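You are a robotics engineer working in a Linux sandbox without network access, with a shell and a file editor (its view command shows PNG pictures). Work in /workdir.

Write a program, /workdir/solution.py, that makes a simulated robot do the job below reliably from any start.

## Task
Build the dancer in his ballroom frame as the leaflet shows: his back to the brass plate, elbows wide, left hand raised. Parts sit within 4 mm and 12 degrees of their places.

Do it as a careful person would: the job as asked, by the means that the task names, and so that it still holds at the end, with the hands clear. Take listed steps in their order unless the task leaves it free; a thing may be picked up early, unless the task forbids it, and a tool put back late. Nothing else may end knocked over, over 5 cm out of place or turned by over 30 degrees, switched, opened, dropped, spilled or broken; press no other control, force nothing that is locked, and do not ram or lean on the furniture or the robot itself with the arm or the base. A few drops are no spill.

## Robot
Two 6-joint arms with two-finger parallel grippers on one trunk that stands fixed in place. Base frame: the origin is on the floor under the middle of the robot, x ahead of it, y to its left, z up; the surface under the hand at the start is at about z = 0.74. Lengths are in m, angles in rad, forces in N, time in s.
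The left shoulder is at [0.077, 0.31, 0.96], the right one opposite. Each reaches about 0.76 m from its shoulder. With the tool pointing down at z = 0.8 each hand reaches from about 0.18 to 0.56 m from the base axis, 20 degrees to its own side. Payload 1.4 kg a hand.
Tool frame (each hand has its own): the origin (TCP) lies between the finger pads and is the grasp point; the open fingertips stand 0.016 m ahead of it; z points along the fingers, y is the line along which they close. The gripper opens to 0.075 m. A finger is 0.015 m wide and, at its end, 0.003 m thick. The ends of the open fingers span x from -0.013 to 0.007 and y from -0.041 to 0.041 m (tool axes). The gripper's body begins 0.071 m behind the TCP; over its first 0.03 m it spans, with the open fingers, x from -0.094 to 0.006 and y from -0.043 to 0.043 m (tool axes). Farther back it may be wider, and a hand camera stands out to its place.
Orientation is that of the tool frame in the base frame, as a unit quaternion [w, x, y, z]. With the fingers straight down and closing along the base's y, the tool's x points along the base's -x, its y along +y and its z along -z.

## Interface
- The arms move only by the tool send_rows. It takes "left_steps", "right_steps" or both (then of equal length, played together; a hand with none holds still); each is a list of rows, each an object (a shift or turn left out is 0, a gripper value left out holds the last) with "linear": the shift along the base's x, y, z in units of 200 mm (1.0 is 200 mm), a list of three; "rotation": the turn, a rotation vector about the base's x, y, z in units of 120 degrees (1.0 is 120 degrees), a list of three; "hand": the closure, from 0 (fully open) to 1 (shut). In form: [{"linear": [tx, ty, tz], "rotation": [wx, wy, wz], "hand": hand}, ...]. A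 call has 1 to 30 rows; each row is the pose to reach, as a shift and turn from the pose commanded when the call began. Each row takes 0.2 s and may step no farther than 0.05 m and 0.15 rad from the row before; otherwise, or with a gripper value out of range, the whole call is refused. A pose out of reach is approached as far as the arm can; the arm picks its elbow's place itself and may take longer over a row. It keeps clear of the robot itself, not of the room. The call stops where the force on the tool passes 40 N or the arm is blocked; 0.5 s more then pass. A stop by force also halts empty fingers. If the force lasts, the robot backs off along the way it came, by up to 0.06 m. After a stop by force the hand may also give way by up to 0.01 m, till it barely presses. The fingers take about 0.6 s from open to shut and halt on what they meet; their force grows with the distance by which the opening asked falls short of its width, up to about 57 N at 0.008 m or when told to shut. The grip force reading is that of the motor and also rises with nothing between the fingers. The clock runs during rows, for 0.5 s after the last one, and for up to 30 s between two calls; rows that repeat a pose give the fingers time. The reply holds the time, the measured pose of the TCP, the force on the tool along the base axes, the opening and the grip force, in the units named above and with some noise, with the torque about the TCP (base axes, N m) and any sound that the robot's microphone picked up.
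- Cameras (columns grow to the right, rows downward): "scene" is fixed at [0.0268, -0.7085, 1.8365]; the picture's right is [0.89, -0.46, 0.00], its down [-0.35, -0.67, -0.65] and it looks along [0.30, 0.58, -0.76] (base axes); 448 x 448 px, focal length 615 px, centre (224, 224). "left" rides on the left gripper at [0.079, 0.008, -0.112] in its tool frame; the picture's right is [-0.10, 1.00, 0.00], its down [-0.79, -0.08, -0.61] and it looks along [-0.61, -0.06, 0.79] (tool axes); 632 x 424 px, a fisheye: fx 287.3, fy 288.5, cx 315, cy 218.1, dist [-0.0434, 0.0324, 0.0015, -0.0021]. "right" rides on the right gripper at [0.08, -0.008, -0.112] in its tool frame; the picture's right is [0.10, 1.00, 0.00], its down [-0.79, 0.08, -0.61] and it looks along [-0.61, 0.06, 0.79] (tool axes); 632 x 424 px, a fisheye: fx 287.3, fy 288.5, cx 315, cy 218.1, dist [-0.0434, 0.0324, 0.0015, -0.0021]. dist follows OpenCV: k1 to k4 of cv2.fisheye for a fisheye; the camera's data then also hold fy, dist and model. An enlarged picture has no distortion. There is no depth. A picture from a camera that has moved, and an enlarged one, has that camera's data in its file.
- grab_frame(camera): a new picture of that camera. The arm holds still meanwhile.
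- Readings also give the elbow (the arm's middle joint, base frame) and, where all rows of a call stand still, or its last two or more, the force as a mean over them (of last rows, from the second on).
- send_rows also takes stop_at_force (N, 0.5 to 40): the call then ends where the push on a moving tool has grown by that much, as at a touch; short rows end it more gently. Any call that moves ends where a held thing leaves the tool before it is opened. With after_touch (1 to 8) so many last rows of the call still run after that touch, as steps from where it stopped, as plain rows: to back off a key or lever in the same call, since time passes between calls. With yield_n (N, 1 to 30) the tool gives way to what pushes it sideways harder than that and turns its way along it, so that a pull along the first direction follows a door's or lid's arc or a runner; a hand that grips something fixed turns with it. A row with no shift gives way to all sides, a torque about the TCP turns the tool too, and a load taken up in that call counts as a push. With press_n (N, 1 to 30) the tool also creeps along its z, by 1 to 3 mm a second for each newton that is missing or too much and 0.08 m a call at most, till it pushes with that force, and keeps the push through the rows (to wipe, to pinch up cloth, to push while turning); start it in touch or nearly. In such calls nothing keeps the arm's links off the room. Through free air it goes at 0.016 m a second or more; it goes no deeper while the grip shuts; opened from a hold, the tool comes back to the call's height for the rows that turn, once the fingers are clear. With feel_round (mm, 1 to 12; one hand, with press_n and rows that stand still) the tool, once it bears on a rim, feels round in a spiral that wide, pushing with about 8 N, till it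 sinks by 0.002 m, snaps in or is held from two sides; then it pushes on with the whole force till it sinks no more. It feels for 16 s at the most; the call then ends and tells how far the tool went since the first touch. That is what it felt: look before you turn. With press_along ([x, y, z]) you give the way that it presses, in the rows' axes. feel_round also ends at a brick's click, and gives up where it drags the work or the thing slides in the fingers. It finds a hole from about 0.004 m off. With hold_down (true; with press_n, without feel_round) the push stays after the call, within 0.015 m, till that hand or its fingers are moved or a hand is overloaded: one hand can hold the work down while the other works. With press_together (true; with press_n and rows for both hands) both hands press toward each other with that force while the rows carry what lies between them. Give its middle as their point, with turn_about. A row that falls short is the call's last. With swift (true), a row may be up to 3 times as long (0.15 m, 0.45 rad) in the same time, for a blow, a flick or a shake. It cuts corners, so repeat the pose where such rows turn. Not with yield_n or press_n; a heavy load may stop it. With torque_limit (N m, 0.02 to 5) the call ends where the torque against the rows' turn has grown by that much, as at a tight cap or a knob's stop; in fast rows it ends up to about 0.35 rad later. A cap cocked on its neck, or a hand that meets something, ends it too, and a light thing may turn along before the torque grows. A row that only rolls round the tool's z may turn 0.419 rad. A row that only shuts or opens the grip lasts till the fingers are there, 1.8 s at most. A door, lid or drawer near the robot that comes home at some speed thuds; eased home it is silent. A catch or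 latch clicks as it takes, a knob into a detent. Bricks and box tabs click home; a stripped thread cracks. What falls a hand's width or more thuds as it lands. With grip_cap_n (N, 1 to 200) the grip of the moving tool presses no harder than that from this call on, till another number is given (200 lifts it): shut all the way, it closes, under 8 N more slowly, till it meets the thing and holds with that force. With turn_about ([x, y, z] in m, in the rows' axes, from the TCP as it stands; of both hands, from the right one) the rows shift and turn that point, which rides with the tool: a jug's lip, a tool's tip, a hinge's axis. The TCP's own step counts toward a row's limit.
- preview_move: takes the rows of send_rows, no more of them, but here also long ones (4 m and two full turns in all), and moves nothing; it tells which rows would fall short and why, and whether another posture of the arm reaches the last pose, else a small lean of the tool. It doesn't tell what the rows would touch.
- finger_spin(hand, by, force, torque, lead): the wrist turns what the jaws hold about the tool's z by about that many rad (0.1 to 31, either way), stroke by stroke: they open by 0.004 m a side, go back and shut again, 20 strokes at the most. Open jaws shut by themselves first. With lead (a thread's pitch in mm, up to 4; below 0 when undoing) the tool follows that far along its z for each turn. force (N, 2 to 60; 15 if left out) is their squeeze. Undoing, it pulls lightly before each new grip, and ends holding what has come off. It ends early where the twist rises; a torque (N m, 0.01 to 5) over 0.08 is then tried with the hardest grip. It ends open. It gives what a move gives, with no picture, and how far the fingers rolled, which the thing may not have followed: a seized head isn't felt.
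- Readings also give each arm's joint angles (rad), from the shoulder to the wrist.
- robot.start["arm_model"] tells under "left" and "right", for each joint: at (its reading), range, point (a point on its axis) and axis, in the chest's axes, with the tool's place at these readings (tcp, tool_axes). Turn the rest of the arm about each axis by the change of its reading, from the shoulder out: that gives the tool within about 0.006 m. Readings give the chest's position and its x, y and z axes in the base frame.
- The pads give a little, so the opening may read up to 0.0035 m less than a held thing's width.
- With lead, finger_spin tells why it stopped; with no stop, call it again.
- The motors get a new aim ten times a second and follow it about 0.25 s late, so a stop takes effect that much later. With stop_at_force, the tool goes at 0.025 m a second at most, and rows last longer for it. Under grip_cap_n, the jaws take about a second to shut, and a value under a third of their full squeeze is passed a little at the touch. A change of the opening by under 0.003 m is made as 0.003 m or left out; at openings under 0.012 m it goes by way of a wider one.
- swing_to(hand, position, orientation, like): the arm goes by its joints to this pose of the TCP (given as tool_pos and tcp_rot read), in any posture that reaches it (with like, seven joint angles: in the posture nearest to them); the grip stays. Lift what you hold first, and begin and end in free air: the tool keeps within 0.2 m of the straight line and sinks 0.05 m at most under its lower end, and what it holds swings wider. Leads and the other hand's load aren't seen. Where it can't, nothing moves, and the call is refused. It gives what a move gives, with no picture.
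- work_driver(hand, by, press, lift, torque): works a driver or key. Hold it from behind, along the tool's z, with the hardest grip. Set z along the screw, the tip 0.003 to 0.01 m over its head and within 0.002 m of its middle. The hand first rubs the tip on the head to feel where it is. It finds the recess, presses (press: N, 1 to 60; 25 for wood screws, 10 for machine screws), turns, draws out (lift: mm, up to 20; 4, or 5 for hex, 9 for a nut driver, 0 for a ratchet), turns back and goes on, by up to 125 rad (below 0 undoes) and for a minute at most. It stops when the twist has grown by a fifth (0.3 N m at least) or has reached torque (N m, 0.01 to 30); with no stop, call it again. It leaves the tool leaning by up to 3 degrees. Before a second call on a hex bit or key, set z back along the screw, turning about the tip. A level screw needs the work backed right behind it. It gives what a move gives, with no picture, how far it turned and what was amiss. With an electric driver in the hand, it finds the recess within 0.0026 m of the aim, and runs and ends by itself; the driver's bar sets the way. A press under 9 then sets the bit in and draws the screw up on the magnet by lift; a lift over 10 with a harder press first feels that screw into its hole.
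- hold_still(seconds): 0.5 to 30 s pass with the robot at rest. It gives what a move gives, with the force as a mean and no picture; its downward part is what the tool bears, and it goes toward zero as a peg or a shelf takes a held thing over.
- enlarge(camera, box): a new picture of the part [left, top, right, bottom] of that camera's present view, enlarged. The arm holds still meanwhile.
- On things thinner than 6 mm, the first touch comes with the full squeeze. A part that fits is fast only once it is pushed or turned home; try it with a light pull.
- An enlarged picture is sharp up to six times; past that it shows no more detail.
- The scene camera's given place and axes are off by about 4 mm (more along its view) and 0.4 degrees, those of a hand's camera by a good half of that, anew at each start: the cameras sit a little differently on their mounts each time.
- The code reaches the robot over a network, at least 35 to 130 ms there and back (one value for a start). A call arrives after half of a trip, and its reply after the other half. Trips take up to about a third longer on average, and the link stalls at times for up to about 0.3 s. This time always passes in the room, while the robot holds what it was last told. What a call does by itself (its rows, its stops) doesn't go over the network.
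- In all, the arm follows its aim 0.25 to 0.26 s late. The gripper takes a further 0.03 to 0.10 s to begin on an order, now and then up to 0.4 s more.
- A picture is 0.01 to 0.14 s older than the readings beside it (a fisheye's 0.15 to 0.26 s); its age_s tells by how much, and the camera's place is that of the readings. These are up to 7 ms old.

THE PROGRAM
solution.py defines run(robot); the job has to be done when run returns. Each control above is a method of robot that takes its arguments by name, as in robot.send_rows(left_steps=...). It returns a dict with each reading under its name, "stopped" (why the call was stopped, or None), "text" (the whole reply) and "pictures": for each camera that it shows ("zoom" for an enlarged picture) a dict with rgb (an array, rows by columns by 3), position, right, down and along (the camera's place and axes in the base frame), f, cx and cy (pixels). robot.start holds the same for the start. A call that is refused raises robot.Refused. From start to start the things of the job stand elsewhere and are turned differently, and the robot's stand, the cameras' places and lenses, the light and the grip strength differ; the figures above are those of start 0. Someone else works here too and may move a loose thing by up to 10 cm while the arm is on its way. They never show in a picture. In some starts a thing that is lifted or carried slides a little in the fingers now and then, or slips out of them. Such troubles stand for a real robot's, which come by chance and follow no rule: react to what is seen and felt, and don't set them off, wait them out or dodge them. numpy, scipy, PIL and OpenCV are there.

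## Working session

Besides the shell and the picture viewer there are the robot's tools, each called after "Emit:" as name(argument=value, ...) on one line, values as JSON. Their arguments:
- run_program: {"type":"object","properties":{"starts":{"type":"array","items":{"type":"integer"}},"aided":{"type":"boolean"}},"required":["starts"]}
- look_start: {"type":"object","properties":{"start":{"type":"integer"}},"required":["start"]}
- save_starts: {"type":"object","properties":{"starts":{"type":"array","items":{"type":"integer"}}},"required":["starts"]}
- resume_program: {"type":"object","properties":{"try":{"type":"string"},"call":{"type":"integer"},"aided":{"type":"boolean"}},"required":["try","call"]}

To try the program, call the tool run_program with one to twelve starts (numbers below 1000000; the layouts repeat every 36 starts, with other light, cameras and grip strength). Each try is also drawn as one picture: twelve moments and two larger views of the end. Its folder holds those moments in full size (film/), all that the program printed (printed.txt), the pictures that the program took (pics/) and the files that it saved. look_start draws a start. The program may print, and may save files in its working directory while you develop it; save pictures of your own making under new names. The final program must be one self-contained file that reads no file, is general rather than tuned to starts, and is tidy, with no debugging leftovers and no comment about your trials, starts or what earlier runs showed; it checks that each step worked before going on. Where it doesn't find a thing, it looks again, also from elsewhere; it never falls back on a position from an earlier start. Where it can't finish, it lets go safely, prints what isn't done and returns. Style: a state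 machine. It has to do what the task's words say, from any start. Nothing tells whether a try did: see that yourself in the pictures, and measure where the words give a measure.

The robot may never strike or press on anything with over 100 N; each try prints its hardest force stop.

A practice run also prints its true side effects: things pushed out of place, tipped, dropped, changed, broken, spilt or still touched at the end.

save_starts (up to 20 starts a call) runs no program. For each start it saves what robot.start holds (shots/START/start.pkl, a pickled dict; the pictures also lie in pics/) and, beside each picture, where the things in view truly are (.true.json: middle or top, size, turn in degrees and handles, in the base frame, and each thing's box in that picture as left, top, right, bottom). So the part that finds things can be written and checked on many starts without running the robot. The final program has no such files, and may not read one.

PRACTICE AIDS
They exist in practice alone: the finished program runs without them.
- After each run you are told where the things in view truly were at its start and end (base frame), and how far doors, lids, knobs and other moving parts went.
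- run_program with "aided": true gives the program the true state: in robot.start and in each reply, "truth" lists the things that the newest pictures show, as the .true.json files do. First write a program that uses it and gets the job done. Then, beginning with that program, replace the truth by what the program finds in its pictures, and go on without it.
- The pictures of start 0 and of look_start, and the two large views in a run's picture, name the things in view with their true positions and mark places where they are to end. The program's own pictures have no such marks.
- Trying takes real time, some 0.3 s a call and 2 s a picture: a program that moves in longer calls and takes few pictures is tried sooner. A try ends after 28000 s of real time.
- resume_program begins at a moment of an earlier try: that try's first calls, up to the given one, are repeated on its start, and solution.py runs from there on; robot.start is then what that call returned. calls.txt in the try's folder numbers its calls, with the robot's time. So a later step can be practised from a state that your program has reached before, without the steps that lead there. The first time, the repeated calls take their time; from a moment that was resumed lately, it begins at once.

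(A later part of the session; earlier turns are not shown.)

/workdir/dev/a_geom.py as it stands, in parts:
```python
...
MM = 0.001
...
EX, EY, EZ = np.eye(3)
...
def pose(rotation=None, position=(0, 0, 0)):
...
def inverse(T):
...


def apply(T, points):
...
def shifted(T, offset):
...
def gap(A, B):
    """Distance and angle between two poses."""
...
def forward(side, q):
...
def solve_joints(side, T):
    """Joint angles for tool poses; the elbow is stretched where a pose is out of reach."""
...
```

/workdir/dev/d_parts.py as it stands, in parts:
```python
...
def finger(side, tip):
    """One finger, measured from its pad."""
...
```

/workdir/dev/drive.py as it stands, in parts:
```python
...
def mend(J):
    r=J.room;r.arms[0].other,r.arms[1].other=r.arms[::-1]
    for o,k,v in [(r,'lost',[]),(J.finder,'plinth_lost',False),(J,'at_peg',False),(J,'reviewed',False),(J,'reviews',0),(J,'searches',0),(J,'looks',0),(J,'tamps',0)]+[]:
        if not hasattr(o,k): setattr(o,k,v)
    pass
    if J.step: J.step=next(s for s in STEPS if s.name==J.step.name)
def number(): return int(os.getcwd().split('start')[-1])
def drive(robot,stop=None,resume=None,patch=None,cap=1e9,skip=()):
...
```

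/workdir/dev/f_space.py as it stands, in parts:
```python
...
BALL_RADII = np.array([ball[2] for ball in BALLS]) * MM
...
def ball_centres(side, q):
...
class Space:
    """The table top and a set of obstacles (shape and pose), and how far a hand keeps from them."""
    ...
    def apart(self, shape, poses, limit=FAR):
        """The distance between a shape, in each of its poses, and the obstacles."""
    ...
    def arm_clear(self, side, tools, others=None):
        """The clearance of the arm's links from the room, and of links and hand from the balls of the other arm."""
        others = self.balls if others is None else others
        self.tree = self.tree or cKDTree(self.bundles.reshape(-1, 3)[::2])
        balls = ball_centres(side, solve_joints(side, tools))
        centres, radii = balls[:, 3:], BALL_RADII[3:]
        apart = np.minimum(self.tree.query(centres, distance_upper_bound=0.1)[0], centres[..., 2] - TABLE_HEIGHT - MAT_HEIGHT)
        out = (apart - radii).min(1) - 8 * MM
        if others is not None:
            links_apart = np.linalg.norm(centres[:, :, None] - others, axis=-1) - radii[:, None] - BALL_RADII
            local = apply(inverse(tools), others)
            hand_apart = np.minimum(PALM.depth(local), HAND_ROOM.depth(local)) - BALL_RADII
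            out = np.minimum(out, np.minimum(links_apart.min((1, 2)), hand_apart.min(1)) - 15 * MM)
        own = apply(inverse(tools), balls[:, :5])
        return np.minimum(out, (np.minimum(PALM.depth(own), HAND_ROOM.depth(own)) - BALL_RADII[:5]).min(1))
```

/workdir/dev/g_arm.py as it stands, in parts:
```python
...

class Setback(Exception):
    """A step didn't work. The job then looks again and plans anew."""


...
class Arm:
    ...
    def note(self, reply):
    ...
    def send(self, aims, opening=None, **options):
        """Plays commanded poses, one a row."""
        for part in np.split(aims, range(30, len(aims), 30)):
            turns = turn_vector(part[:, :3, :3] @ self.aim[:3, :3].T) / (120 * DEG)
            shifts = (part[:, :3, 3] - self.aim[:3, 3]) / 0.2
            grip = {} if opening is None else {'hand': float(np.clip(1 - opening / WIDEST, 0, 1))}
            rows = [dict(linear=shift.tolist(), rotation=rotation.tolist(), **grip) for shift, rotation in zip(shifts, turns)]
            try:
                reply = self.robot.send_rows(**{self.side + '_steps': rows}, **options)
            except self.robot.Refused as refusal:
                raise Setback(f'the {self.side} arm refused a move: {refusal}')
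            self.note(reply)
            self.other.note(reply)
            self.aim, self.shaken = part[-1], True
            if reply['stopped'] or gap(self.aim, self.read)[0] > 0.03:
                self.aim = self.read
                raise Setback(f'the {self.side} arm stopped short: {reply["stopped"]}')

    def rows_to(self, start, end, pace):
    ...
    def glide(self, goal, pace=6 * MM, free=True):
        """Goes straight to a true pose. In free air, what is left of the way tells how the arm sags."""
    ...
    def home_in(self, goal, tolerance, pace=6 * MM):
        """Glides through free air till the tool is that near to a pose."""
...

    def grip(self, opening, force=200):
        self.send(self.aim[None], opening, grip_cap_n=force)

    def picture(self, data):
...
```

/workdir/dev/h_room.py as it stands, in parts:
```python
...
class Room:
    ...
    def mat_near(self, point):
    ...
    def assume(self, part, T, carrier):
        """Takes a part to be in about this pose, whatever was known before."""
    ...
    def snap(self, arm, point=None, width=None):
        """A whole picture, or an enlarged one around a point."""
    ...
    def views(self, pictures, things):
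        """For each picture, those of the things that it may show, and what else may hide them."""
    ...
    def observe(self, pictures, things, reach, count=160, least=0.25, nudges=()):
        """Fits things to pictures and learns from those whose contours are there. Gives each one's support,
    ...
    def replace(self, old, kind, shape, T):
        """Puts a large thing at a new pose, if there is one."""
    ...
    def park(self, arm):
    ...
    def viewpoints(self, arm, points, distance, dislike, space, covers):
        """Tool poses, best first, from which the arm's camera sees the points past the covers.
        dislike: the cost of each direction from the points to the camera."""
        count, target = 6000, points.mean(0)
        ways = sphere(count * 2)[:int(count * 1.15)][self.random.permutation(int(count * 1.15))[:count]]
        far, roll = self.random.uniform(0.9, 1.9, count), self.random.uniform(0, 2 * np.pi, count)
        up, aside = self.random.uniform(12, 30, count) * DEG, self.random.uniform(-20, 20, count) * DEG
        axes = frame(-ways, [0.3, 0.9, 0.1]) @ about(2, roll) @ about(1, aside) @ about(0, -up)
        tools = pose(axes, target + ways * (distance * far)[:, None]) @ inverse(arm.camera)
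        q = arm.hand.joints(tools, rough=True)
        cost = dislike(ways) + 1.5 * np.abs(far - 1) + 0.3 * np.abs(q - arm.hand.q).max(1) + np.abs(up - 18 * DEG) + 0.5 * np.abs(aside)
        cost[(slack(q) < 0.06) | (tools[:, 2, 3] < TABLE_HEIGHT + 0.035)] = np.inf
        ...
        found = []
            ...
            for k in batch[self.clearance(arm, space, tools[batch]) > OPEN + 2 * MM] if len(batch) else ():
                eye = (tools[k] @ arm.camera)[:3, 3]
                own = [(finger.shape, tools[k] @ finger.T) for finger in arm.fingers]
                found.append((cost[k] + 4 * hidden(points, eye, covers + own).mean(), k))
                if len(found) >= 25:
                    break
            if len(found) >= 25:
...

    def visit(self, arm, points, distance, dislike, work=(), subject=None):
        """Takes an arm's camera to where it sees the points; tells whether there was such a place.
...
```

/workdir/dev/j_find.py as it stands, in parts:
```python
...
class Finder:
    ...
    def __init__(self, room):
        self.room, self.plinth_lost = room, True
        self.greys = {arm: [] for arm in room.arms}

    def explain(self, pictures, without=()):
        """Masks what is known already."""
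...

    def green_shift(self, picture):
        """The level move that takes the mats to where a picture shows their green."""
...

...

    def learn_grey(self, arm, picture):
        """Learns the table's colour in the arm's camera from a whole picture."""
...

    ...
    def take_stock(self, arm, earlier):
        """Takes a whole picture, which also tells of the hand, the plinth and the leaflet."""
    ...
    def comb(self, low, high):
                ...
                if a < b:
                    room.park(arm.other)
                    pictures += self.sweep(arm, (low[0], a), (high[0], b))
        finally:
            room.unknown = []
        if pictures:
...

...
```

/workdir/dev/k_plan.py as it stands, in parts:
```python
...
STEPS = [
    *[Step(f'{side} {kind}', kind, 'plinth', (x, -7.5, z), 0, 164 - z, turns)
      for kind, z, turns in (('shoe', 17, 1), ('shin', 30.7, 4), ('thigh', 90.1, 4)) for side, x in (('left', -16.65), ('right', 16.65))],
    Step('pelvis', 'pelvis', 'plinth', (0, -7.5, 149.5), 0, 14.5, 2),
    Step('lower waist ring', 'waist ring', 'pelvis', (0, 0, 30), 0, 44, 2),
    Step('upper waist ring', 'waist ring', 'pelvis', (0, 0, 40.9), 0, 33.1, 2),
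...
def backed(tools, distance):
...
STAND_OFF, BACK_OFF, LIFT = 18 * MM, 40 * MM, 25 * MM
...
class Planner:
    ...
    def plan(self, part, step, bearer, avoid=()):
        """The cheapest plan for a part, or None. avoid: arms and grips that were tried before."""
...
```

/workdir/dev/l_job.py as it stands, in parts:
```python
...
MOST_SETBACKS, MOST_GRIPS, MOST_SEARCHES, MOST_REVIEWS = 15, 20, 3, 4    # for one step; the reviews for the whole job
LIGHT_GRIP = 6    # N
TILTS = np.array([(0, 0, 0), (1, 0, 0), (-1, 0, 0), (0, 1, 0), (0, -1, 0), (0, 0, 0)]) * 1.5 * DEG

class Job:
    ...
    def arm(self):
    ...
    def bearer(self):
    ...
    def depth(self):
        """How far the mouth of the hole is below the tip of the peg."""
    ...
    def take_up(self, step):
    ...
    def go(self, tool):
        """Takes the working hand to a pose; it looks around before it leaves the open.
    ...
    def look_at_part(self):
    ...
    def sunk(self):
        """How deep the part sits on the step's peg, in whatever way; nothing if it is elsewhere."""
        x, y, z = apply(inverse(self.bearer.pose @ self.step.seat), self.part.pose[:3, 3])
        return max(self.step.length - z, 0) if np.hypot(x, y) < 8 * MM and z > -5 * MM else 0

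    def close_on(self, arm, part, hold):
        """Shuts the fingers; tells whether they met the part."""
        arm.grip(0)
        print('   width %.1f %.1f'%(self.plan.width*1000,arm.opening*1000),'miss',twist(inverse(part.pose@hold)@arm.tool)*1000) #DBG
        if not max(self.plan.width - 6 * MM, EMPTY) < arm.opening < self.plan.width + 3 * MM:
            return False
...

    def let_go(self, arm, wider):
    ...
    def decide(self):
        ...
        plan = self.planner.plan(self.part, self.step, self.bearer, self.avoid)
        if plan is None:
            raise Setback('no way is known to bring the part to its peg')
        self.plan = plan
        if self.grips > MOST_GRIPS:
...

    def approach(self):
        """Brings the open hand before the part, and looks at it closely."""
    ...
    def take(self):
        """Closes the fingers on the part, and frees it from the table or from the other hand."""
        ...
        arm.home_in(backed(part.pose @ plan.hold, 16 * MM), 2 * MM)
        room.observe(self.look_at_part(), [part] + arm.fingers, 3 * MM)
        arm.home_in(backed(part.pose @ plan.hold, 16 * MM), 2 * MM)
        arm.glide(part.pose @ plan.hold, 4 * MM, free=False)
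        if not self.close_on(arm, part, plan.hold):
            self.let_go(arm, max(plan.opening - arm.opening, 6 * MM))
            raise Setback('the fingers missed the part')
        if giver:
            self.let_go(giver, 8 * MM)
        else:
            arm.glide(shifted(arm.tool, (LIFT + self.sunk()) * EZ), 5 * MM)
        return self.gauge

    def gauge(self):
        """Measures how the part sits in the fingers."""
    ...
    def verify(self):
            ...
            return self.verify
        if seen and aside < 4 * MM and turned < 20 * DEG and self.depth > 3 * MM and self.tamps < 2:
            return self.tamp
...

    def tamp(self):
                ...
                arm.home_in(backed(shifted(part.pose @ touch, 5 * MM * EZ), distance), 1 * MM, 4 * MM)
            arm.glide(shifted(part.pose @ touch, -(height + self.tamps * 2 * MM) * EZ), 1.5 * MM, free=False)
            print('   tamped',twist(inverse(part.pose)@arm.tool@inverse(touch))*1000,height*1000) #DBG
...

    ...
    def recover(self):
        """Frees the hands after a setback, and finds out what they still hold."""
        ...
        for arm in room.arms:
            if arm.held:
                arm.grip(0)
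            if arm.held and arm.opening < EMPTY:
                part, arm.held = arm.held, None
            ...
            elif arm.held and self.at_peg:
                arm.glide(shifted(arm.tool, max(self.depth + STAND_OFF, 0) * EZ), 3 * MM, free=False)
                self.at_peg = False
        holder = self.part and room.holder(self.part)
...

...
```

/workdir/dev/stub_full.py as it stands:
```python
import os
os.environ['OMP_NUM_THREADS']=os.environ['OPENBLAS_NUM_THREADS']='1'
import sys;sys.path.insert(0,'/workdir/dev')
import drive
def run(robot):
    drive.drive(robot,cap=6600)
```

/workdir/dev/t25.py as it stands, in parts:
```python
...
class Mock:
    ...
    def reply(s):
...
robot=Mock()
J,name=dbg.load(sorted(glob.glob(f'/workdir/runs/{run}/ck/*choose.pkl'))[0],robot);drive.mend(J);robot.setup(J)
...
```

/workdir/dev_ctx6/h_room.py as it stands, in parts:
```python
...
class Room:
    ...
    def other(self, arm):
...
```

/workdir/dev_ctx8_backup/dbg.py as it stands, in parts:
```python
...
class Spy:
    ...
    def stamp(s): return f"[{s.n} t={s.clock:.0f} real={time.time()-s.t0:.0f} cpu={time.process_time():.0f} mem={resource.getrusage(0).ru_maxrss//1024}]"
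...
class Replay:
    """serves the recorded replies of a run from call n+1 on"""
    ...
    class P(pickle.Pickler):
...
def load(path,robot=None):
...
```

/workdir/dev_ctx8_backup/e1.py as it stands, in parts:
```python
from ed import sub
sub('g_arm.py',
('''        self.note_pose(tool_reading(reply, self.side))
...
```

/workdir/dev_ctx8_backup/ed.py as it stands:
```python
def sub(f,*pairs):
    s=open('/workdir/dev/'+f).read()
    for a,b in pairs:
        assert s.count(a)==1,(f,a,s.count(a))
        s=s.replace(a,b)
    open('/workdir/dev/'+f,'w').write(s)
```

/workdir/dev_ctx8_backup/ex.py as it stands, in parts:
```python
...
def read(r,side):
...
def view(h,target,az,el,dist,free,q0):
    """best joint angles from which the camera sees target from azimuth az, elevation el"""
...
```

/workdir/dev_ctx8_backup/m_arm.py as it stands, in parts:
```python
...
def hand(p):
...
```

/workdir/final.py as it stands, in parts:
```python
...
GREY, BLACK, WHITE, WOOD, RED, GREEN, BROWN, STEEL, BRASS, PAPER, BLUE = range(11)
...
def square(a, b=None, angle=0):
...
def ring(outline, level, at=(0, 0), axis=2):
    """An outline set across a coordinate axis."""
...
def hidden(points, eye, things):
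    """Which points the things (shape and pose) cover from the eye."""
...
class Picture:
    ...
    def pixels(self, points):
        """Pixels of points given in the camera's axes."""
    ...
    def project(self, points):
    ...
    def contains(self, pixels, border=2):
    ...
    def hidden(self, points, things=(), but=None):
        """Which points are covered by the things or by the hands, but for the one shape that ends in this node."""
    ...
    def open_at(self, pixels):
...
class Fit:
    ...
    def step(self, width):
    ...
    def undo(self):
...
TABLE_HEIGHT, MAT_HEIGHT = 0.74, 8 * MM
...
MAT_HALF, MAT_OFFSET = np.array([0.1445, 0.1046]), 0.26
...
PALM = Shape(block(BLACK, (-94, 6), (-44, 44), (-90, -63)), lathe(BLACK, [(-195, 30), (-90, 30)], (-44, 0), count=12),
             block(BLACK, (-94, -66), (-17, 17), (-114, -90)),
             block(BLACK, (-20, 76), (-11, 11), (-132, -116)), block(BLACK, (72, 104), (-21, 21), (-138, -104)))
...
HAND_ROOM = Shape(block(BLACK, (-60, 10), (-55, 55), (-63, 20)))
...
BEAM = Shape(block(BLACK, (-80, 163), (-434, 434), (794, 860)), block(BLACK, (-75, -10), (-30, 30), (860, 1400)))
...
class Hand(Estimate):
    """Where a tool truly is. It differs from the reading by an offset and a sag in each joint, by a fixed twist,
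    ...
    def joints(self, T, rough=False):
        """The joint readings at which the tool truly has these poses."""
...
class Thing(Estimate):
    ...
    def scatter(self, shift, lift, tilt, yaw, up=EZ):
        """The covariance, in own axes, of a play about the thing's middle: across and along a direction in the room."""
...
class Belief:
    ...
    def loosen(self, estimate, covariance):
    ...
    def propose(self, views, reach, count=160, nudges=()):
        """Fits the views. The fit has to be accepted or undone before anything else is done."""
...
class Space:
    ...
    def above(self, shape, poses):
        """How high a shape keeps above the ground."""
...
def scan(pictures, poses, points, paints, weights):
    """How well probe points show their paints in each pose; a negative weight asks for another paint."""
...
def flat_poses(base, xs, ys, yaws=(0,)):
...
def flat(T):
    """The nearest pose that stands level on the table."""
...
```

```bash
cd /workdir; cp dev/stub_full.py solution.py; grep -h "out of reach" runs/03[0-3]*/log.txt | sed 's/.*(row [0-9]*: //; s/; short.*//' | sort | uniq -c; cd dev; python - <<'EOF'
import dbg
rp=dbg.Replay('033_start0')
for n in range(864,872): print(n,rp.replies[n][0],rp.replies[n][1].get('clock'))
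EOF
grep -n "arm_clear" *.py | cut -c1-120; cat t25.py; cat t5.py
```

```text
     38 the arm would meet the robot's body
864 hold_still 1460.3
865 grab_frame None
866 send_rows 1462.7
867 send_rows 1463.7
868 send_rows 1464.7
869 send_rows 1465.9
870 send_rows 1470.3
871 hold_still 1471.4
f_space.py:84:    def arm_clear(self, side, tools, others=None):
h_room.py:153:        out = np.minimum(space.hand_clear(tools, arm.opening), space.arm_clear(arm.side, tools))
k_plan.py:230:                clear[k] = np.min([clear[k], space.hand_clear(way[k], openings[k], 8 * MM), space.arm_clea
k_plan.py:247:            clear[alive] = np.minimum(clear[alive], np.minimum(space.hand_clear(tools, widths, 8 * MM), sp
k_plan.py:356:            clear = np.min([np.minimum(space.hand_clear(way[k], np.zeros(len(k)), 6 * MM), space.arm_clear
k_plan.py:388:            if all(min(space.hand_clear(way, opening).min(), space.arm_clear(arm.side, way, ball_centres(o
p1.py:60:            clear[alive] = np.min([clear[alive], space.hand_clear(tools, widths, 8 * MM), space.arm_clear(arm.s
p1.py:62:            clear[alive] = np.minimum(clear[alive], np.minimum(space.hand_clear(tools, widths, 8 * MM), space.a
t11.py:10:    print(arm.side,arm.tool[:3,3]*1000,arm.tool[:3,2],'q',np.round(arm.hand.q,2).tolist(),'slack',slack(arm.ha
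t13.py:17:    T=np.array(T);return np.array([sp.hand_clear(T,arm.opening),sp.arm_clear(arm.side,T),sp.clear(part.shape,T
t14.py:6:    sp=room.space(a);print(a.side,a.hand.q,a.tool[:3,3],room.clearance(a,sp,a.tool[None]),sp.hand_clear(a.tool[
t15.py:16:    hc=space.hand_clear(t,table.widths+7*MM,8*MM);ac=space.arm_clear(arm.side,t)
t18.py:17:            i=np.flatnonzero(ok);h=space.hand_clear(w[i],table.openings[i],8*MM);a=space.arm_clear(arm.side,w[
"""mock run: perfect robot, vision stubbed, random failures. t25.py RUN_startS failure_rate seed"""
import os,glob,sys,time,traceback
os.environ['OMP_NUM_THREADS']=os.environ['OPENBLAS_NUM_THREADS']='1'
from l_job import *
import l_job,j_find,dbg,drive,builtins
np.set_printoptions(precision=1,suppress=True,linewidth=200)
run,rate,seed=sys.argv[1],float(sys.argv[2]),int(sys.argv[3]);rng=np.random.default_rng(seed)
os.makedirs('/tmp/mock',exist_ok=True);os.chdir('/tmp/mock')
class Mock:
    class Refused(Exception): pass
    def __init__(s): s.n=0;s.rows=0
    def setup(s,J):
        s.J=J;s.T={a.side:a.aim.copy() for a in J.room.arms};s.o={a.side:a.opening for a in J.room.arms}
    def reply(s):
        r={'stopped':None};s.n+=1
        for k,T in s.T.items():
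            x,y,z,w=Rotation.from_matrix(T[:3,:3]).as_quat();r[k+'_tcp_rot']=[w,x,y,z];r[k+'_tool_pos']=T[:3,3].copy();r[k+'_opening']=s.o[k];r[k+'_gripper_force']=0;r[k+'_ft_force']=r[k+'_ft_torque']=[0,0,0]
        s.last=r;return r
    def hold_still(s,seconds): return s.reply()
    def send_rows(s,**k):
        side='left' if 'left_steps' in k else 'right';rows=k[side+'_steps'];T0=s.T[side];prev=T0;s.rows+=len(rows)
        for row in rows:
            T=pose(turn(np.array(row['rotation'])*120*DEG)@T0[:3,:3],T0[:3,3]+np.array(row['linear'])*.2)
            a,b=gap(T,prev)
            if a>.05 or b>.15: raise s.Refused(f'row too long {a:.3f} {b:.3f}')
            prev=T
        s.T[side]=T
        if 'hand' in row:
            o=(1-row['hand'])*WIDEST;arm=[a for a in s.J.room.arms if a.side==side][0]
            if o==0:
                caller=sys._getframe(3).f_code.co_name
                o=s.o[side] if arm.held else s.J.plan.width-.001 if caller=='close_on' else 0
                if rng.random()<rate*(3 if caller=='recover' else 1): o=0
            s.o[side]=o
        return s.reply()
robot=Mock()
J,name=dbg.load(sorted(glob.glob(f'/workdir/runs/{run}/ck/*choose.pkl'))[0],robot);drive.mend(J);robot.setup(J)
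home={p:(p.pose.copy()) for p in J.room.parts}
Room.snap=lambda s,arm,point=None,width=None:(arm.settle(),object())[1]
def observe(s,pictures,things,*a,**k): return {t:(0.9 if rng.random()>rate/8 else 0.1) for t in things}
Room.observe=observe
def examine(s,part,pictures,moves):
    if not pictures: print('  NO PICTURES',sys._getframe(1).f_code.co_name);return False
    if sys._getframe(1).f_code.co_name=='verify' and rng.random()<4*rate: part.put(shifted(part.pose,.004*EZ),part.carrier)
    return rng.random()>rate
Finder.examine=examine
Finder.take_stock=lambda s,arm,earlier:None
def comb(s,low,high):
    R=s.room;R.dismiss(R.arms[0]);R.dismiss(R.arms[1])
    for p,T in home.items():
        if p not in R.parts: R.parts.append(p);R.assume(p,T,R.table)
Finder.comb=comb
l_job.hole_turn=lambda *a:0 if rng.random()>5*rate else None
real=builtins.print
def quiet(*a,**k):
    if not(a and str(a[0]).startswith('   ')): real(*a,**k)
builtins.print=quiet
state=getattr(J,name);t=time.time();cur=None;line=[]
while state:
    if J.step is not cur:
        if cur: real(f'{cur.name:17s}{time.time()-t:4.0f}s',' '.join(line),flush=True)
        cur=J.step;line=[];t=time.time()
    if state.__name__ not in('choose','decide','take','gauge','align','thread','lower','verify'): line.append(state.__name__)
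    state=J.advance(state)
real(' '.join(line),'calls',robot.n,'rows',robot.rows)
import os,glob,sys,time
os.environ['OMP_NUM_THREADS']=os.environ['OPENBLAS_NUM_THREADS']='1'
from l_job import *
import dbg
np.set_printoptions(precision=2,suppress=True,linewidth=200)
def lean(T): return np.degrees(np.arccos(-T[2,2]))
def setq(arm,q): arm.hand.q=q;arm.hand.T=arm.hand.true(q)
def room(S):
    for r in sorted(glob.glob(f'/workdir/runs/0[3-9]*_start{S}/ck')+glob.glob(f'/workdir/runs/029_start{S}/ck'),reverse=True):
        f=sorted(glob.glob(r+'/*choose.pkl'))
        if f and '030_start12' not in r:
            J=dbg.load(f[0])[0]
            if not J.built: return J.room
    for p in (f'015_start{S}/room.pkl',):
        if os.path.exists('/workdir/runs/'+p): return dbg.load('/workdir/runs/'+p).room
def simulate(R,only=None,noise=1,seed=0):
    P=Planner(R);built={'plinth':R.plinth};loose=list(R.parts);n=0;T0=time.time();rng=np.random.default_rng(seed)
    R.arms[0].other,R.arms[1].other=R.arms[::-1]
    for step in STEPS:
        o='';t=time.time();part=None;avoid=[];bad=False
        for a in R.arms: setq(a,REST[a.side]);a.held=None
        if not [p for p in loose if p.kind==step.kind]: print('  MISSING',step.name);R.parts.append(R.add(step.kind,SHAPES[step.kind],built[step.bearer].pose@step.seat,PLAY));built[step.name]=R.parts[-1];continue
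        for hop in range(14 if not only or any(k in step.name for k in only) else 0):
            plans=[P.plan(p,step,built[step.bearer],avoid) for p in ([part] if part else loose) if p.kind==step.kind];plans=[p for p in plans if p]
            if not plans:
                o+=' NONE '+str([(p.middle,p.pose[2,:3]) for p in ([part] if part else loose) if p.kind==step.kind]);bad=True;break
            pl=min(plans,key=lambda p:p.cost);part=pl.part;arm=pl.arm
            if arm.held is not part:
                n+=1;o+=f' [{arm.side[0]} {pl.way[0]}{pl.cost:.1f} w{pl.width*1000:.0f} l{lean(part.pose@pl.hold):.0f}';avoid.append((arm,pl.hold))
                T=part.pose if arm.other.held else shifted(part.pose,LIFT*EZ)
                setq(arm,arm.hand.joints(T@pl.hold));setq(arm.other,REST[arm.other.side]);arm.opening=pl.width-.001;arm.held=part;arm.other.held=None
                part.put(T@pl.hold@untwist(rng.normal(size=6)*noise*[.001,0,.001,.015,.03,.015])@inverse(pl.hold),arm.hand)
            elif pl.way=='table':
                part.put(pl.goal,R.table);o+=f'>table{pl.cost:.1f} up{pl.goal[2,:3].round(1)}]';arm.held=None;setq(arm,REST[arm.side])
            elif pl.way=='air':
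                setq(arm,arm.hand.joints(pl.goal@pl.hold));avoid.append((arm,pl.hold));o+=f'>air{pl.cost:.1f}]'
            else: o+=f'>seat{pl.cost:.1f} l{lean(built[step.bearer].pose@pl.goal@pl.hold):.0f} r{pl.release*1000:.0f}]';break
        else:
            if o: o+=' LOOP';bad=True
        part=part or [p for p in loose if p.kind==step.kind][0]
        part.put(built[step.bearer].pose@step.seat,R.plinth);built[step.name]=part;loose.remove(part)
        if bad or o.count(' [')>2 or (only and o) or time.time()-t>40: print(f'  {step.name:17s}{time.time()-t:3.0f}s',o,flush=True)
    print('  transfers',n,'time %.0f'%(time.time()-T0),flush=True)
if __name__=='__main__':
    only=[a for a in sys.argv[1:] if not a.isdigit()]
    for S in [int(a) for a in sys.argv[1:] if a.isdigit()]:
        R=room(S)
        if R is None: print('no room',S);continue
        print('start',S,R.plinth.pose[:2,3],'yaw %.0f'%np.degrees(twist(R.plinth.pose)[5]));simulate(R,only)
```

```bash
cd /workdir/dev; cp -r /workdir/dev /tmp/dev_ctx12_before 2>/dev/null; python - <<'EOF'
from ed import sub
sub('g_arm.py',
("""            if reply['stopped'] or gap(self.aim, self.read)[0] > 0.03:
                self.aim = self.read
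                raise Setback(f'the {self.side} arm stopped short: {reply["stopped"]}')
""","""            if reply['stopped'] or 'out of reach' in reply['text'] or gap(self.aim, self.read)[0] > 0.03:
                self.stay(reply)
                raise Setback(f'the {self.side} arm stopped short: {reply["stopped"] or "out of reach, or held back"}')

    def stay(self, reply):
        \"\"\"Makes the pose that the arm has got to its commanded one, as a stop does by itself.\"\"\"
        self.aim = self.read
        if not reply['stopped']:
            with contextlib.suppress(self.robot.Refused):
                self.note(self.robot.swing_to(hand=self.side, position=reply[self.side + '_tool_pos'],
                                              orientation=reply[self.side + '_tcp_rot'], like=reply[self.side + '_joint angles']))
"""))
sub('f_space.py',
("""    def arm_clear(self, side, tools, others=None):
        \"\"\"The clearance of the arm's links from the room, and of links and hand from the balls of the other arm.\"\"\"
        others = self.balls if others is None else others
        self.tree = self.tree or cKDTree(self.bundles.reshape(-1, 3)[::2])
        balls = ball_centres(side, solve_joints(side, tools))
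""","""    def arm_clear(self, hand, tools, others=None):
        \"\"\"The clearance of an arm's links from the room, of links and hand from the balls of the other arm,
        and of the hand from the robot's body, which the robot reckons by its readings.\"\"\"
        others = self.balls if others is None else others
        self.tree = self.tree or cKDTree(self.bundles.reshape(-1, 3)[::2])
        balls = ball_centres(hand.side, solve_joints(hand.side, tools))
"""),
("""        own = apply(inverse(tools), balls[:, :5])
        return np.minimum(out, (np.minimum(PALM.depth(own), HAND_ROOM.depth(own)) - BALL_RADII[:5]).min(1))""",
"""        own = apply(inverse(tools), balls[:, :5])
        body = 2.5 * (BODY.apart(PALM, forward(hand.side, hand.joints(tools, rough=True))) - 13 * MM)
        return np.min([out, body, (np.minimum(PALM.depth(own), HAND_ROOM.depth(own)) - BALL_RADII[:5]).min(1)], 0)


BODY = Space([(BEAM, np.eye(4))])"""))
s=open('h_room.py').read().replace('arm_clear(arm.side','arm_clear(arm.hand');open('h_room.py','w').write(s)
s=open('k_plan.py').read().replace('arm_clear(arm.side','arm_clear(arm.hand');open('k_plan.py','w').write(s)
sub('h_room.py',
("""                eye = (tools[k] @ arm.camera)[:3, 3]
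                own = [(finger.shape, tools[k] @ finger.T) for finger in arm.fingers]
                found.append((cost[k] + 4 * hidden(points, eye, covers + own).mean(), k))
""","""                camera, own = tools[k] @ arm.camera, [(finger.shape, tools[k] @ finger.T) for finger in arm.fingers]
                outside = ~arm.lens.contains(arm.lens.pixels(apply(inverse(camera), points)))
                found.append((cost[k] + 4 * (outside | hidden(points, camera[:3, 3], covers + own)).mean(), k))
"""))
s=open('j_find.py').read()
a=s.index("    def green_shift");b=s.index("    def learn_grey")
s=s[:a]+'''    def green_shift(self, picture, mat):
        """The level move that takes a mat to where a picture shows its green."""
        rims = [ring(np.concatenate([np.linspace(a, b, 9, endpoint=False) for a, b in zip(corners, np.roll(corners, 1, 0))]), MAT_HEIGHT)
                for corners in (square(*MAT_HALF + more) for more in np.array([-40, -20, -6, 6, 20]) * MM)]
        points = apply(mat.pose, np.concatenate(rims))
        foot, steps = flat(picture.pose), np.arange(-10, 11) * 7 * MM
        moves = flat_poses(foot, steps, steps, np.arange(-3, 4) * 0.035) @ inverse(foot)
        shift, angle = gap(moves @ foot, foot)
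        self.explain([picture])
        scores = scan([picture], moves, points, GREEN, np.repeat([1, 1, 1, -1, -1], len(rims[0])))
        seen = picture.open_at(picture.project(apply(moves, points))).sum(1)
        return moves[(scores / (seen + 40) - 0.3 * shift - 0.1 * angle).argmax()]

    def anchor(self, arm, picture):
        """Fits the mats, and with them the hand, to a whole picture; gives the best support.
        The farther mat counts only once it is known how the two lie to each other."""
        room = self.room
        order = sorted(room.stands, key=lambda stands: np.linalg.norm(stands.carrier.middle - picture.pose[:3, 3]))
        return max([self.anchor_on(arm, picture, stands.carrier, stands) for stands in order[:1 + self.overlooked]])

    def anchor_on(self, arm, picture, mat, stands):
        """Where a mat fits badly, a fit that begins from where its green shows is tried too, with the hand in doubt."""
        room, doubt = self.room, np.diag(Hand.SPREAD ** 2) / 8

        def support(nudges=()):
            fit = room.belief.propose(room.views([picture], [mat]), 0.015, nudges=nudges)
            share, count = fit.support()
            fit.undo()
            return share * min(count / 60, 1), count

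        (plain, count), nudges = support(), []
        if plain < 0.6 and count > 40:
            nudges = [(arm.hand, inverse(self.green_shift(picture, mat)) @ arm.tool)]
            room.belief.loosen(arm.hand, doubt)
            print('   anchor',arm.side,room.mats.index(mat),count,'%.2f %.2f'%(plain,support(nudges)[0]),(nudges[0][1]-arm.tool)[:2,3]*1000) #DBG
            if support(nudges)[0] < max(plain + 0.15, 0.55):
                room.belief.loosen(arm.hand, -doubt)
                nudges = []
        if plain < 0.45 and not nudges:
            return plain
        return room.observe([picture], [mat, stands], 0.015, nudges=nudges)[mat] or 0

    def overlook(self, arm):
        """Shows an arm both mats at once from above, which tells how they lie to each other."""
        corners = np.concatenate([apply(mat.pose, ring(square(*MAT_HALF), MAT_HEIGHT + 1 * MM)) for mat in self.room.mats])
        if self.room.visit(arm, corners, 0.38, lambda ways: 8 * (1 - ways[:, 2])):
            self.overlooked = True
            self.take_stock(arm, [])

'''+s[b:]
open('j_find.py','w').write(s)
sub('j_find.py',
("self.room, self.plinth_lost = room, True","self.room, self.plinth_lost, self.overlooked = room, True, False"),
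("""                    room.park(arm.other)
                    pictures += self.sweep""","""                    room.park(arm.other)
                    if not room.parts:
                        self.overlook(arm)
                    pictures += self.sweep"""))
sub('l_job.py',
("""        \"\"\"How deep the part sits on the step's peg, in whatever way; nothing if it is elsewhere.\"\"\"
        x, y, z = apply(inverse(self.bearer.pose @ self.step.seat), self.part.pose[:3, 3])
        return max(self.step.length - z, 0) if np.hypot(x, y) < 8 * MM and z > -5 * MM else 0

    def close_on(self, arm, part, hold):
        \"\"\"Shuts the fingers; tells whether they met the part.\"\"\"
        arm.grip(0)
""","""        \"\"\"How deep the part may sit on the step's peg, in whatever way; nothing if it is elsewhere.\"\"\"
        points = apply(inverse(self.bearer.pose @ self.step.seat) @ self.part.pose, self.part.shape.hull)
        low, high = points.min(0), points.max(0)
        return max(self.step.length - low[2], 0) if high.min() > 0 and low[:2].max() < 0 else 0

    def pegged_on(self):
        \"\"\"The plinth or the mat on whose peg the part may sit, or None.\"\"\"
        part = self.part
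        for stands in self.room.stands:
            if part.shape.depth(apply(inverse(part.pose) @ stands.pose, stands.shape.points)).min() < 0:
                return stands.carrier
        return self.room.plinth if self.sunk() else None

    def shown(self, base):
        \"\"\"How well a mat or the plinth shows in its place.\"\"\"
        room = self.room
        room.belief.loosen(base, base.scatter(1 * MM, 0, 0, 0.005))
        return room.observe([room.snap(arm) for arm in room.arms], [base], 5 * MM, least=0.5)[base] or 0

    def draw_off(self, arm, base, height):
        \"\"\"Lifts a lightly held part off a peg, bit by bit. If the peg's base comes along, it is set back and let go.\"\"\"
        stages = shifted(arm.tool, np.outer(np.linspace(0, height, int(height / 0.026) + 2), EZ))
        before = self.shown(base)
        for last, stage in zip(stages, stages[1:]):
            arm.glide(stage, 4 * MM, free=False)
            after = self.shown(base)
            print('   drawn',base.kind,'%.2f %.2f'%(before,after),(arm.tool-stage)[:3,3]*1000) #DBG
            if after < 0.6 * before - 0.1 or gap(arm.tool, stage)[0] > 0.015:
                arm.glide(last, 3 * MM, free=False)
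                self.room.assume(self.part, self.part.pose, base if self.at_peg or base.kind == 'mat' else self.room.table)
                self.let_go(arm, 8 * MM)
                raise Setback('the part sticks on its peg')
        arm.grip(0)

    def close_on(self, arm, part, hold, force):
        \"\"\"Shuts the fingers; tells whether they met the part.\"\"\"
        arm.grip(0, force)
"""),
("< arm.opening < self.plan.width + 3 * MM:","< arm.opening < self.plan.width + 4 * MM:"),
("""        room.observe(self.look_at_part(), [part] + arm.fingers, 3 * MM)
        arm.home_in(backed(part.pose @ plan.hold, 16 * MM), 2 * MM)
        arm.glide(part.pose @ plan.hold, 4 * MM, free=False)
        if not self.close_on(arm, part, plan.hold):
            self.let_go(arm, max(plan.opening - arm.opening, 6 * MM))
            raise Setback('the fingers missed the part')
        if giver:
            self.let_go(giver, 8 * MM)
        else:
            arm.glide(shifted(arm.tool, (LIFT + self.sunk()) * EZ), 5 * MM)
        return self.gauge
""","""        if (room.observe(self.look_at_part(), [part] + arm.fingers, 3 * MM)[part] or 1) < 0.3:
            raise Setback('the part has moved')
        tool, base, sunk = part.pose @ plan.hold, None if giver else self.pegged_on(), self.sunk()
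        arm.home_in(backed(tool, 16 * MM), 2 * MM)
        arm.glide(tool, 4 * MM, free=False)
        if gap(arm.tool, tool)[0] > 2.5 * MM:
            arm.glide(shifted(tool, ((tool - arm.tool)[:3, 3] / 2).clip(-2 * MM, 2 * MM)), 4 * MM, free=False)
        if gap(arm.tool, tool)[0] > 7 * MM:
            raise Setback('the hand does not get to the part')
        if not self.close_on(arm, part, plan.hold, LIGHT_GRIP if base else FULL_GRIP):
            self.let_go(arm, max(plan.opening - arm.opening, 6 * MM))
            raise Setback('the fingers missed the part')
        if giver:
            self.let_go(giver, 8 * MM)
        elif base:
            self.draw_off(arm, base, LIFT + sunk)
        else:
            arm.glide(shifted(arm.tool, LIFT * EZ), 5 * MM)
        return self.gauge
"""),
("self.depth > 3 * MM and self.tamps < 2:","self.depth > 3 * MM and self.tamps < 4:"),
("-(height + self.tamps * 2 * MM) * EZ","-(height + min(self.tamps, 3) * 2 * MM) * EZ"),
("""            if arm.held:
                arm.grip(0)
""","""            if arm.held:
                arm.grip(0, LIGHT_GRIP if self.at_peg else FULL_GRIP)
"""),
("""                arm.glide(shifted(arm.tool, max(self.depth + STAND_OFF, 0) * EZ), 3 * MM, free=False)
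""","""                self.draw_off(arm, room.plinth, max(self.depth + STAND_OFF, 0))
"""),
("LIGHT_GRIP = 6    # N\n",""),
("""        if plan is None:
            raise Setback('no way is known to bring the part to its peg')
""","""        if plan is None:
            raise Setback('no way is known to bring the part to its peg')
"""))
sub('g_arm.py',("def grip(self, opening, force=200):","def grip(self, opening, force=FULL_GRIP):"),
("class Setback(Exception):","LIGHT_GRIP, FULL_GRIP = 6, 200    # N\n\n\nclass Setback(Exception):"))
sub('drive.py',("(J.finder,'plinth_lost',False),","(J.finder,'plinth_lost',False),(J.finder,'overlooked',True),"))
sub('t25.py',("r={'stopped':None}","r={'stopped':None,'text':''}"))
EOF
head -20 a_geom.py; cat build.py
```

```text
import copy
import functools
import time

import cv2
import numpy as np
from scipy import ndimage
from scipy.linalg import block_diag
from scipy.sparse import csr_matrix
from scipy.sparse.csgraph import dijkstra
from scipy.spatial import ConvexHull, cKDTree
from scipy.spatial.transform import Rotation

cv2.setNumThreads(1)
MM = 0.001
DEG = np.pi / 180
EX, EY, EZ = np.eye(3)


# ---------------------------------------------------------------- poses (4 x 4 matrices)
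"""concatenates the modules into /workdir/final.py"""
import re,glob,ast,sys
HEAD='''"""Builds the dancer on his plinth, part by part, in the order of the leaflet.

The shapes of the parts are fitted to the pictures of both hand cameras. One Kalman filter keeps the poses of all
things together with the errors of both arms, so that one hand can watch while the other works. For each part a
planner finds a grip that reaches from where it lies to its peg, if need be by way of the table or the other hand.
The class Job, at the end, is the state machine that runs it all.
"""
import os

os.environ['OMP_NUM_THREADS'] = os.environ['OPENBLAS_NUM_THREADS'] = '1'    # the matrices are too small for threads

'''
parts=[]
for f in sorted(glob.glob('/workdir/dev/[a-l]_*.py')):
    lines=[l for l in open(f).read().split('\n') if not l.endswith('#DBG') and not re.match(r'from [a-l]_\w+ import \*|import time$',l)]
    parts.append('\n'.join(lines).strip('\n'))
text=HEAD+'\n\n\n'.join(parts)+'\n\n\ndef run(robot):\n    Job(robot).run()\n'
open('/workdir/final.py','w').write(text)
tree=ast.parse(text)
defs=[n.name for n in ast.walk(tree) if isinstance(n,(ast.FunctionDef,ast.ClassDef))]+[t.id for n in tree.body if isinstance(n,ast.Assign) for x in n.targets for t in ast.walk(x) if isinstance(t,ast.Name)]
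print('unused:',[d for d in set(defs) if not d.startswith('__') and len(re.findall(r'\b'+d+r'\b',text))<=defs.count(d)])
top=[n.name for n in tree.body if isinstance(n,(ast.FunctionDef,ast.ClassDef))];print('twice:',[d for d in set(top) if top.count(d)>1])
print(len(text.split('\n')),'lines; longest',sorted(map(len,text.split('\n')))[-5:],'DBG' in text,'time.' in text)
```

```bash
cd /workdir/dev; python - <<'EOF'
from ed import sub
sub('a_geom.py',("import copy\n","import contextlib\nimport copy\n"))
s=open('j_find.py').read()
a=s.index("    def anchor(");b=s.index("    def overlook")
s=s[:a]+'''    def anchor(self, arm, picture):
        """Fits the mats, and with them the hand, to a whole picture; gives the best support.
        The farther mat counts only once both have been seen from above."""
        order, best = sorted(self.room.stands, key=lambda stands: np.linalg.norm(stands.carrier.middle - picture.pose[:3, 3])), 0
        for stands in order[:1 + self.overlooked]:
            mat = stands.carrier
            doubts = [(mat, mat.scatter(6 * MM, 0, 0, 0.02))] + [(arm.hand, np.diag(Hand.SPREAD ** 2) / 8)] * (best < 0.55)
            best = max(best, self.fit_mat(arm, picture, mat, stands, doubts))
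        return best

    def fit_mat(self, arm, picture, mat, stands, doubts):
        """Learns from a mat that fits well. Where it fits badly, a fit that begins from where its green shows
        is tried too, with the doubts (estimates and covariances) added."""
        room = self.room

        def support(nudges=()):
            fit = room.belief.propose(room.views([picture], [mat]), 0.015, nudges=nudges)
            share, count = fit.support()
            fit.undo()
            return share * min(count / 60, 1), count

        (plain, count), nudges, sure = support(), [], room.belief.P.copy()
        if plain < 0.6 and count > 40:
            nudges = [(arm.hand, inverse(self.green_shift(picture, mat)) @ arm.tool)]
            for estimate, doubt in doubts:
                room.belief.loosen(estimate, doubt)
            print('   anchor',arm.side,room.mats.index(mat),count,'%.2f %.2f'%(plain,support(nudges)[0]),(nudges[0][1]-arm.tool)[:2,3]*1000) #DBG
            if support(nudges)[0] < max(plain + 0.15, 0.55):
                room.belief.P, nudges = sure, []
        if plain < 0.45 and not nudges:
            return plain
        return room.observe([picture], [mat, stands], 0.015, nudges=nudges)[mat] or 0

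'''+s[b:]
open('j_find.py','w').write(s)
sub('l_job.py',
("""        \"\"\"How well a mat or the plinth shows in its place.\"\"\"""","""        \"\"\"How well a mat or the plinth shows in its place; None if it isn't in view.\"\"\""""),
("5 * MM, least=0.5)[base] or 0","5 * MM, least=0.5)[base]"),
("""            arm.glide(stage, 4 * MM, free=False)
            after = self.shown(base)
            print('   drawn',base.kind,'%.2f %.2f'%(before,after),(arm.tool-stage)[:3,3]*1000) #DBG
            if after < 0.6 * before - 0.1 or gap(arm.tool, stage)[0] > 0.015:
                arm.glide(last, 3 * MM, free=False)
                self.room.assume(self.part, self.part.pose, base if self.at_peg or base.kind == 'mat' else self.room.table)
""","""            with contextlib.suppress(Setback):
                arm.glide(stage, 4 * MM, free=False)
            after = self.shown(base)
            print('   drawn',base.kind,before,after,(arm.tool-stage)[:3,3]*1000) #DBG
            if gap(arm.tool, stage)[0] > 0.015 or (before and after is not None and after < 0.7 * before - 0.05):
                arm.glide(last, 3 * MM, free=False)
                self.room.assume(self.part, self.part.pose, self.room.mat_near(self.part.middle))
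"""))
EOF
cat > t26.py <<'EOF'
"""support of the right mat in the pictures around the jam of 033_start5"""
import os,glob,sys
os.environ['OMP_NUM_THREADS']=os.environ['OPENBLAS_NUM_THREADS']='1'
from l_job import *
import dbg,drive,pc
print(sorted(os.path.basename(f) for f in glob.glob('/workdir/runs/033_start5/ck/1[34]*.pkl')))
rp=dbg.Replay('033_start5')
print([(n,rp.replies[n][0][:4],list(rp.replies[n][1].get('pictures',{}))) for n in range(1373,1405)])
EOF
python t26.py; awk '/APPROACH level hand/{f=1} f{print; n++} n>14{exit}' ../runs/033_start5/log.txt | cut -c1-170;  timeout 200 python t25.py 033_start0 0.1 1
```

```text
['1316_verify.pkl', '1319_approach.pkl', '1319_choose.pkl', '1340_carry.pkl', '1340_decide.pkl', '1350_align.pkl', '1370_verify.pkl', '1373_approach.pkl', '1373_choose.pkl', '1396_carry.pkl', '1396_decide.pkl', '1410_recover.pkl', '1421_recover.pkl', '1429_recover.pkl', '1446_approach.pkl', '1446_decide.pkl', '1456_recover.pkl', '1459_review.pkl', '1467_choose.pkl', '1467_seek.pkl']
[(1373, 'enla', ['zoom']), (1374, 'send', []), (1375, 'send', []), (1376, 'send', []), (1377, 'send', []), (1378, 'hold', []), (1379, 'grab', ['left']), (1380, 'send', []), (1381, 'send', []), (1382, 'send', []), (1383, 'hold', []), (1384, 'grab', ['right']), (1385, 'enla', ['zoom']), (1386, 'enla', ['zoom']), (1387, 'send', []), (1388, 'hold', []), (1389, 'enla', ['zoom']), (1390, 'enla', ['zoom']), (1391, 'send', []), (1392, 'send', []), (1393, 'send', []), (1394, 'hold', []), (1395, 'enla', ['zoom']), (1396, 'enla', ['zoom']), (1397, 'send', []), (1398, 'send', []), (1399, 'send', []), (1400, 'hold', []), (1401, 'grab', ['left']), (1402, 'send', []), (1403, 'send', []), (1404, 'send', [])]
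[1373 t=2549 real=5017 cpu=381 mem=436] APPROACH level hand left seat c5.0 w21 rel2
   anchor left 0.56 0.56 [0. 0.]
   examine 2 level hand 0.77/123 0.77/122 0.25/-3 0.59/81 0.26/-4 5 best 0.77 moved [ 0.3 -1.1 -0.1 17.1 11.  -2. ]
[1386 t=2578 real=5049 cpu=383 mem=436] TAKE level hand 
   width 20.9 17.8 miss [ 0.7 -0.1  0.   6.2 -0.7 -4.5]
[1393 t=2593 real=5069 cpu=383 mem=436] GAUGE level hand 
   examine 2 level hand 0.44/24 0.75/80 0.26/-5 0.55/49 0.25/-7 5 best 0.75 moved [  0.4  -0.6   0.5 -12.2  -7.2 182.4]
[1396 t=2594 real=5074 cpu=384 mem=436] DECIDE level hand 
[1396 t=2594 real=5074 cpu=384 mem=436] CARRY level hand left seat c1.3 w19 rel2
   anchor left 0.33 0.34 [ 0. -0.]
   anchor right 0.18 0.18 [0. 0.]
   peg 2 level :0.24 plinth:0.01 upper :0.53 level :0.17 finger:0.80 finger:0.77 off [ 18.7   8.   22.9 -14.7 -56.9 124.9] hold [-0.   0.   0.  -0.  -0.  -0.1]
level hand: the part or its peg is not where it should be
[1410 t=2629 real=5246 cpu=387 mem=436] RECOVER level hand 
   anchor right 0.49 0.49 [-4.5 -5.4]
left shoe          12s approach carry
right shoe         10s approach put_down approach carry
left shin           3s approach carry
right shin         13s approach carry
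left thigh          3s approach carry
right thigh         3s approach carry
pelvis: the part is not where it was
pelvis: the fingers missed the part
pelvis             10s approach recover seek approach recover approach carry
lower waist ring    6s approach carry tamp
upper waist ring    3s approach carry
chest               3s approach carry
left scapula: the part is not to be seen in the fingers
left scapula       17s approach put_down approach recover seek approach put_down approach carry
right scapula: non-broadcastable output operand with shape (3,) doesn't match the broadcast shape (2,3)
Traceback (most recent call last):
  File "/workdir/dev/l_job.py", line 27, in advance
    return state()
  File "/workdir/dev/l_job.py", line 284, in take
    self.draw_off(arm, base, LIFT + sunk)
    ~~~~~~~~~~~~~^^^^^^^^^^^^^^^^^^^^^^^^
  File "/workdir/dev/l_job.py", line 177, in draw_off
    stages = shifted(arm.tool, np.outer(np.linspace(0, height, int(height / 0.026) + 2), EZ))
  File "/workdir/dev/a_geom.py", line 69, in shifted
    out[..., :3, 3] += offset
ValueError: non-broadcastable output operand with shape (3,) doesn't match the broadcast shape (2,3)
right scapula       3s approach recover carry
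left upper arm      7s approach carry tamp tamp
right upper arm: the part is not to be seen in the fingers
right upper arm     4s approach recover carry
raised forearm      7s approach carry
level forearm: the part is not to be seen in the fingers
level forearm      23s approach put_down approach recover carry
raised hand: the fingers missed the part
raised hand         7s approach recover approach carry
level hand          7s approach put_down approach carry
neck ring           2s approach carry
The dancer is built.
approach carry review finish calls 845 rows 8520
```

```bash
cd /workdir/dev; python - <<'EOF'
from ed import sub
sub('l_job.py',("stages = shifted(arm.tool, np.outer(np.linspace(0, height, int(height / 0.026) + 2), EZ))",
"stages = [shifted(arm.tool, rise * EZ) for rise in np.linspace(0, height, int(height / 0.026) + 2)]"))
EOF
timeout 250 python t25.py 033_start0 0.15 2 | cut -c1-200
cat > ../solution.py <<'EOF'
import os
os.environ['OMP_NUM_THREADS']=os.environ['OPENBLAS_NUM_THREADS']='1'
import sys;sys.path.insert(0,'/workdir/dev')
import drive,dbg,l_job
from l_job import *
def jam(J):
    old=dbg.load('/workdir/runs/033_start5/ck/1373_approach.pkl')[0].plan
    J.take_up(next(s for s in STEPS if s.kind=='level hand'))
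    J.part=old.part=next(p for p in J.room.parts if p.kind=='level hand');old.arm=J.room.arms[0];J.plan=old
    for force in (200,6):
        l_job.LIGHT_GRIP=force
        try:
            print('FORCE',force,J.room.robot.stamp(),J.approach().__name__);print(J.take().__name__);print(J.gauge().__name__);return
        except Setback as e: print('setback',e);J.recover()
def run(robot):
    def stop(J,name):
        if name=='choose' and drive.number()==5: jam(J);return True
        return name=='choose' and len(J.built)>=1
    drive.drive(robot,cap=1500,stop=stop)
EOF
```

```text
left shoe          12s approach carry
right shoe: the part is not where it was
right shoe         17s approach recover seek approach put_down approach carry
left shin: the part or its peg is not where it should be
left shin: the part is not where it was
left shin          14s approach carry recover approach recover seek approach carry tamp tamp
right shin: the part or its peg is not where it should be
right shin         16s approach carry recover tamp
left thigh: the part is not to be seen in the fingers
left thigh         15s approach recover seek approach carry
right thigh: the part is not where it was
right thigh: the part is not to be seen in the fingers
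right thigh        13s approach recover seek approach recover carry tamp tamp tamp
pelvis: the part has moved
pelvis              7s approach recover approach carry
lower waist ring: the part is not where it was
lower waist ring: the part is not to be seen in the fingers
lower waist ring: the part or its peg is not where it should be
lower waist ring    8s approach recover seek approach recover seek approach carry recover
upper waist ring    3s approach carry
chest: the fingers missed the part
chest               5s approach recover approach carry
left scapula: the part does not sit on its seat
left scapula       18s approach put_down approach carry tamp tamp tamp tamp recover approach carry
right scapula      13s approach carry tamp tamp tamp tamp
left upper arm: the part is not where it was
left upper arm: the part is not to be seen in the fingers
left upper arm      4s approach recover seek approach recover carry
right upper arm     7s approach carry tamp
raised forearm     14s approach carry tamp tamp tamp
level forearm: the part is not to be seen in the fingers
level forearm: the fingers missed the part
level forearm: the fingers missed the part
level forearm      43s approach recover seek approach recover approach put_down approach recover approach carry
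raised hand: the part is not where it was
raised hand: the part or its peg is not where it should be
raised hand: the part sticks on its peg
raised hand         9s approach recover seek approach carry recover recover
level hand: the fingers missed the part
level hand         19s approach put_down approach recover approach carry
neck ring: the part has moved
neck ring: the fingers missed the part
neck ring          14s approach recover approach recover approach carry
```

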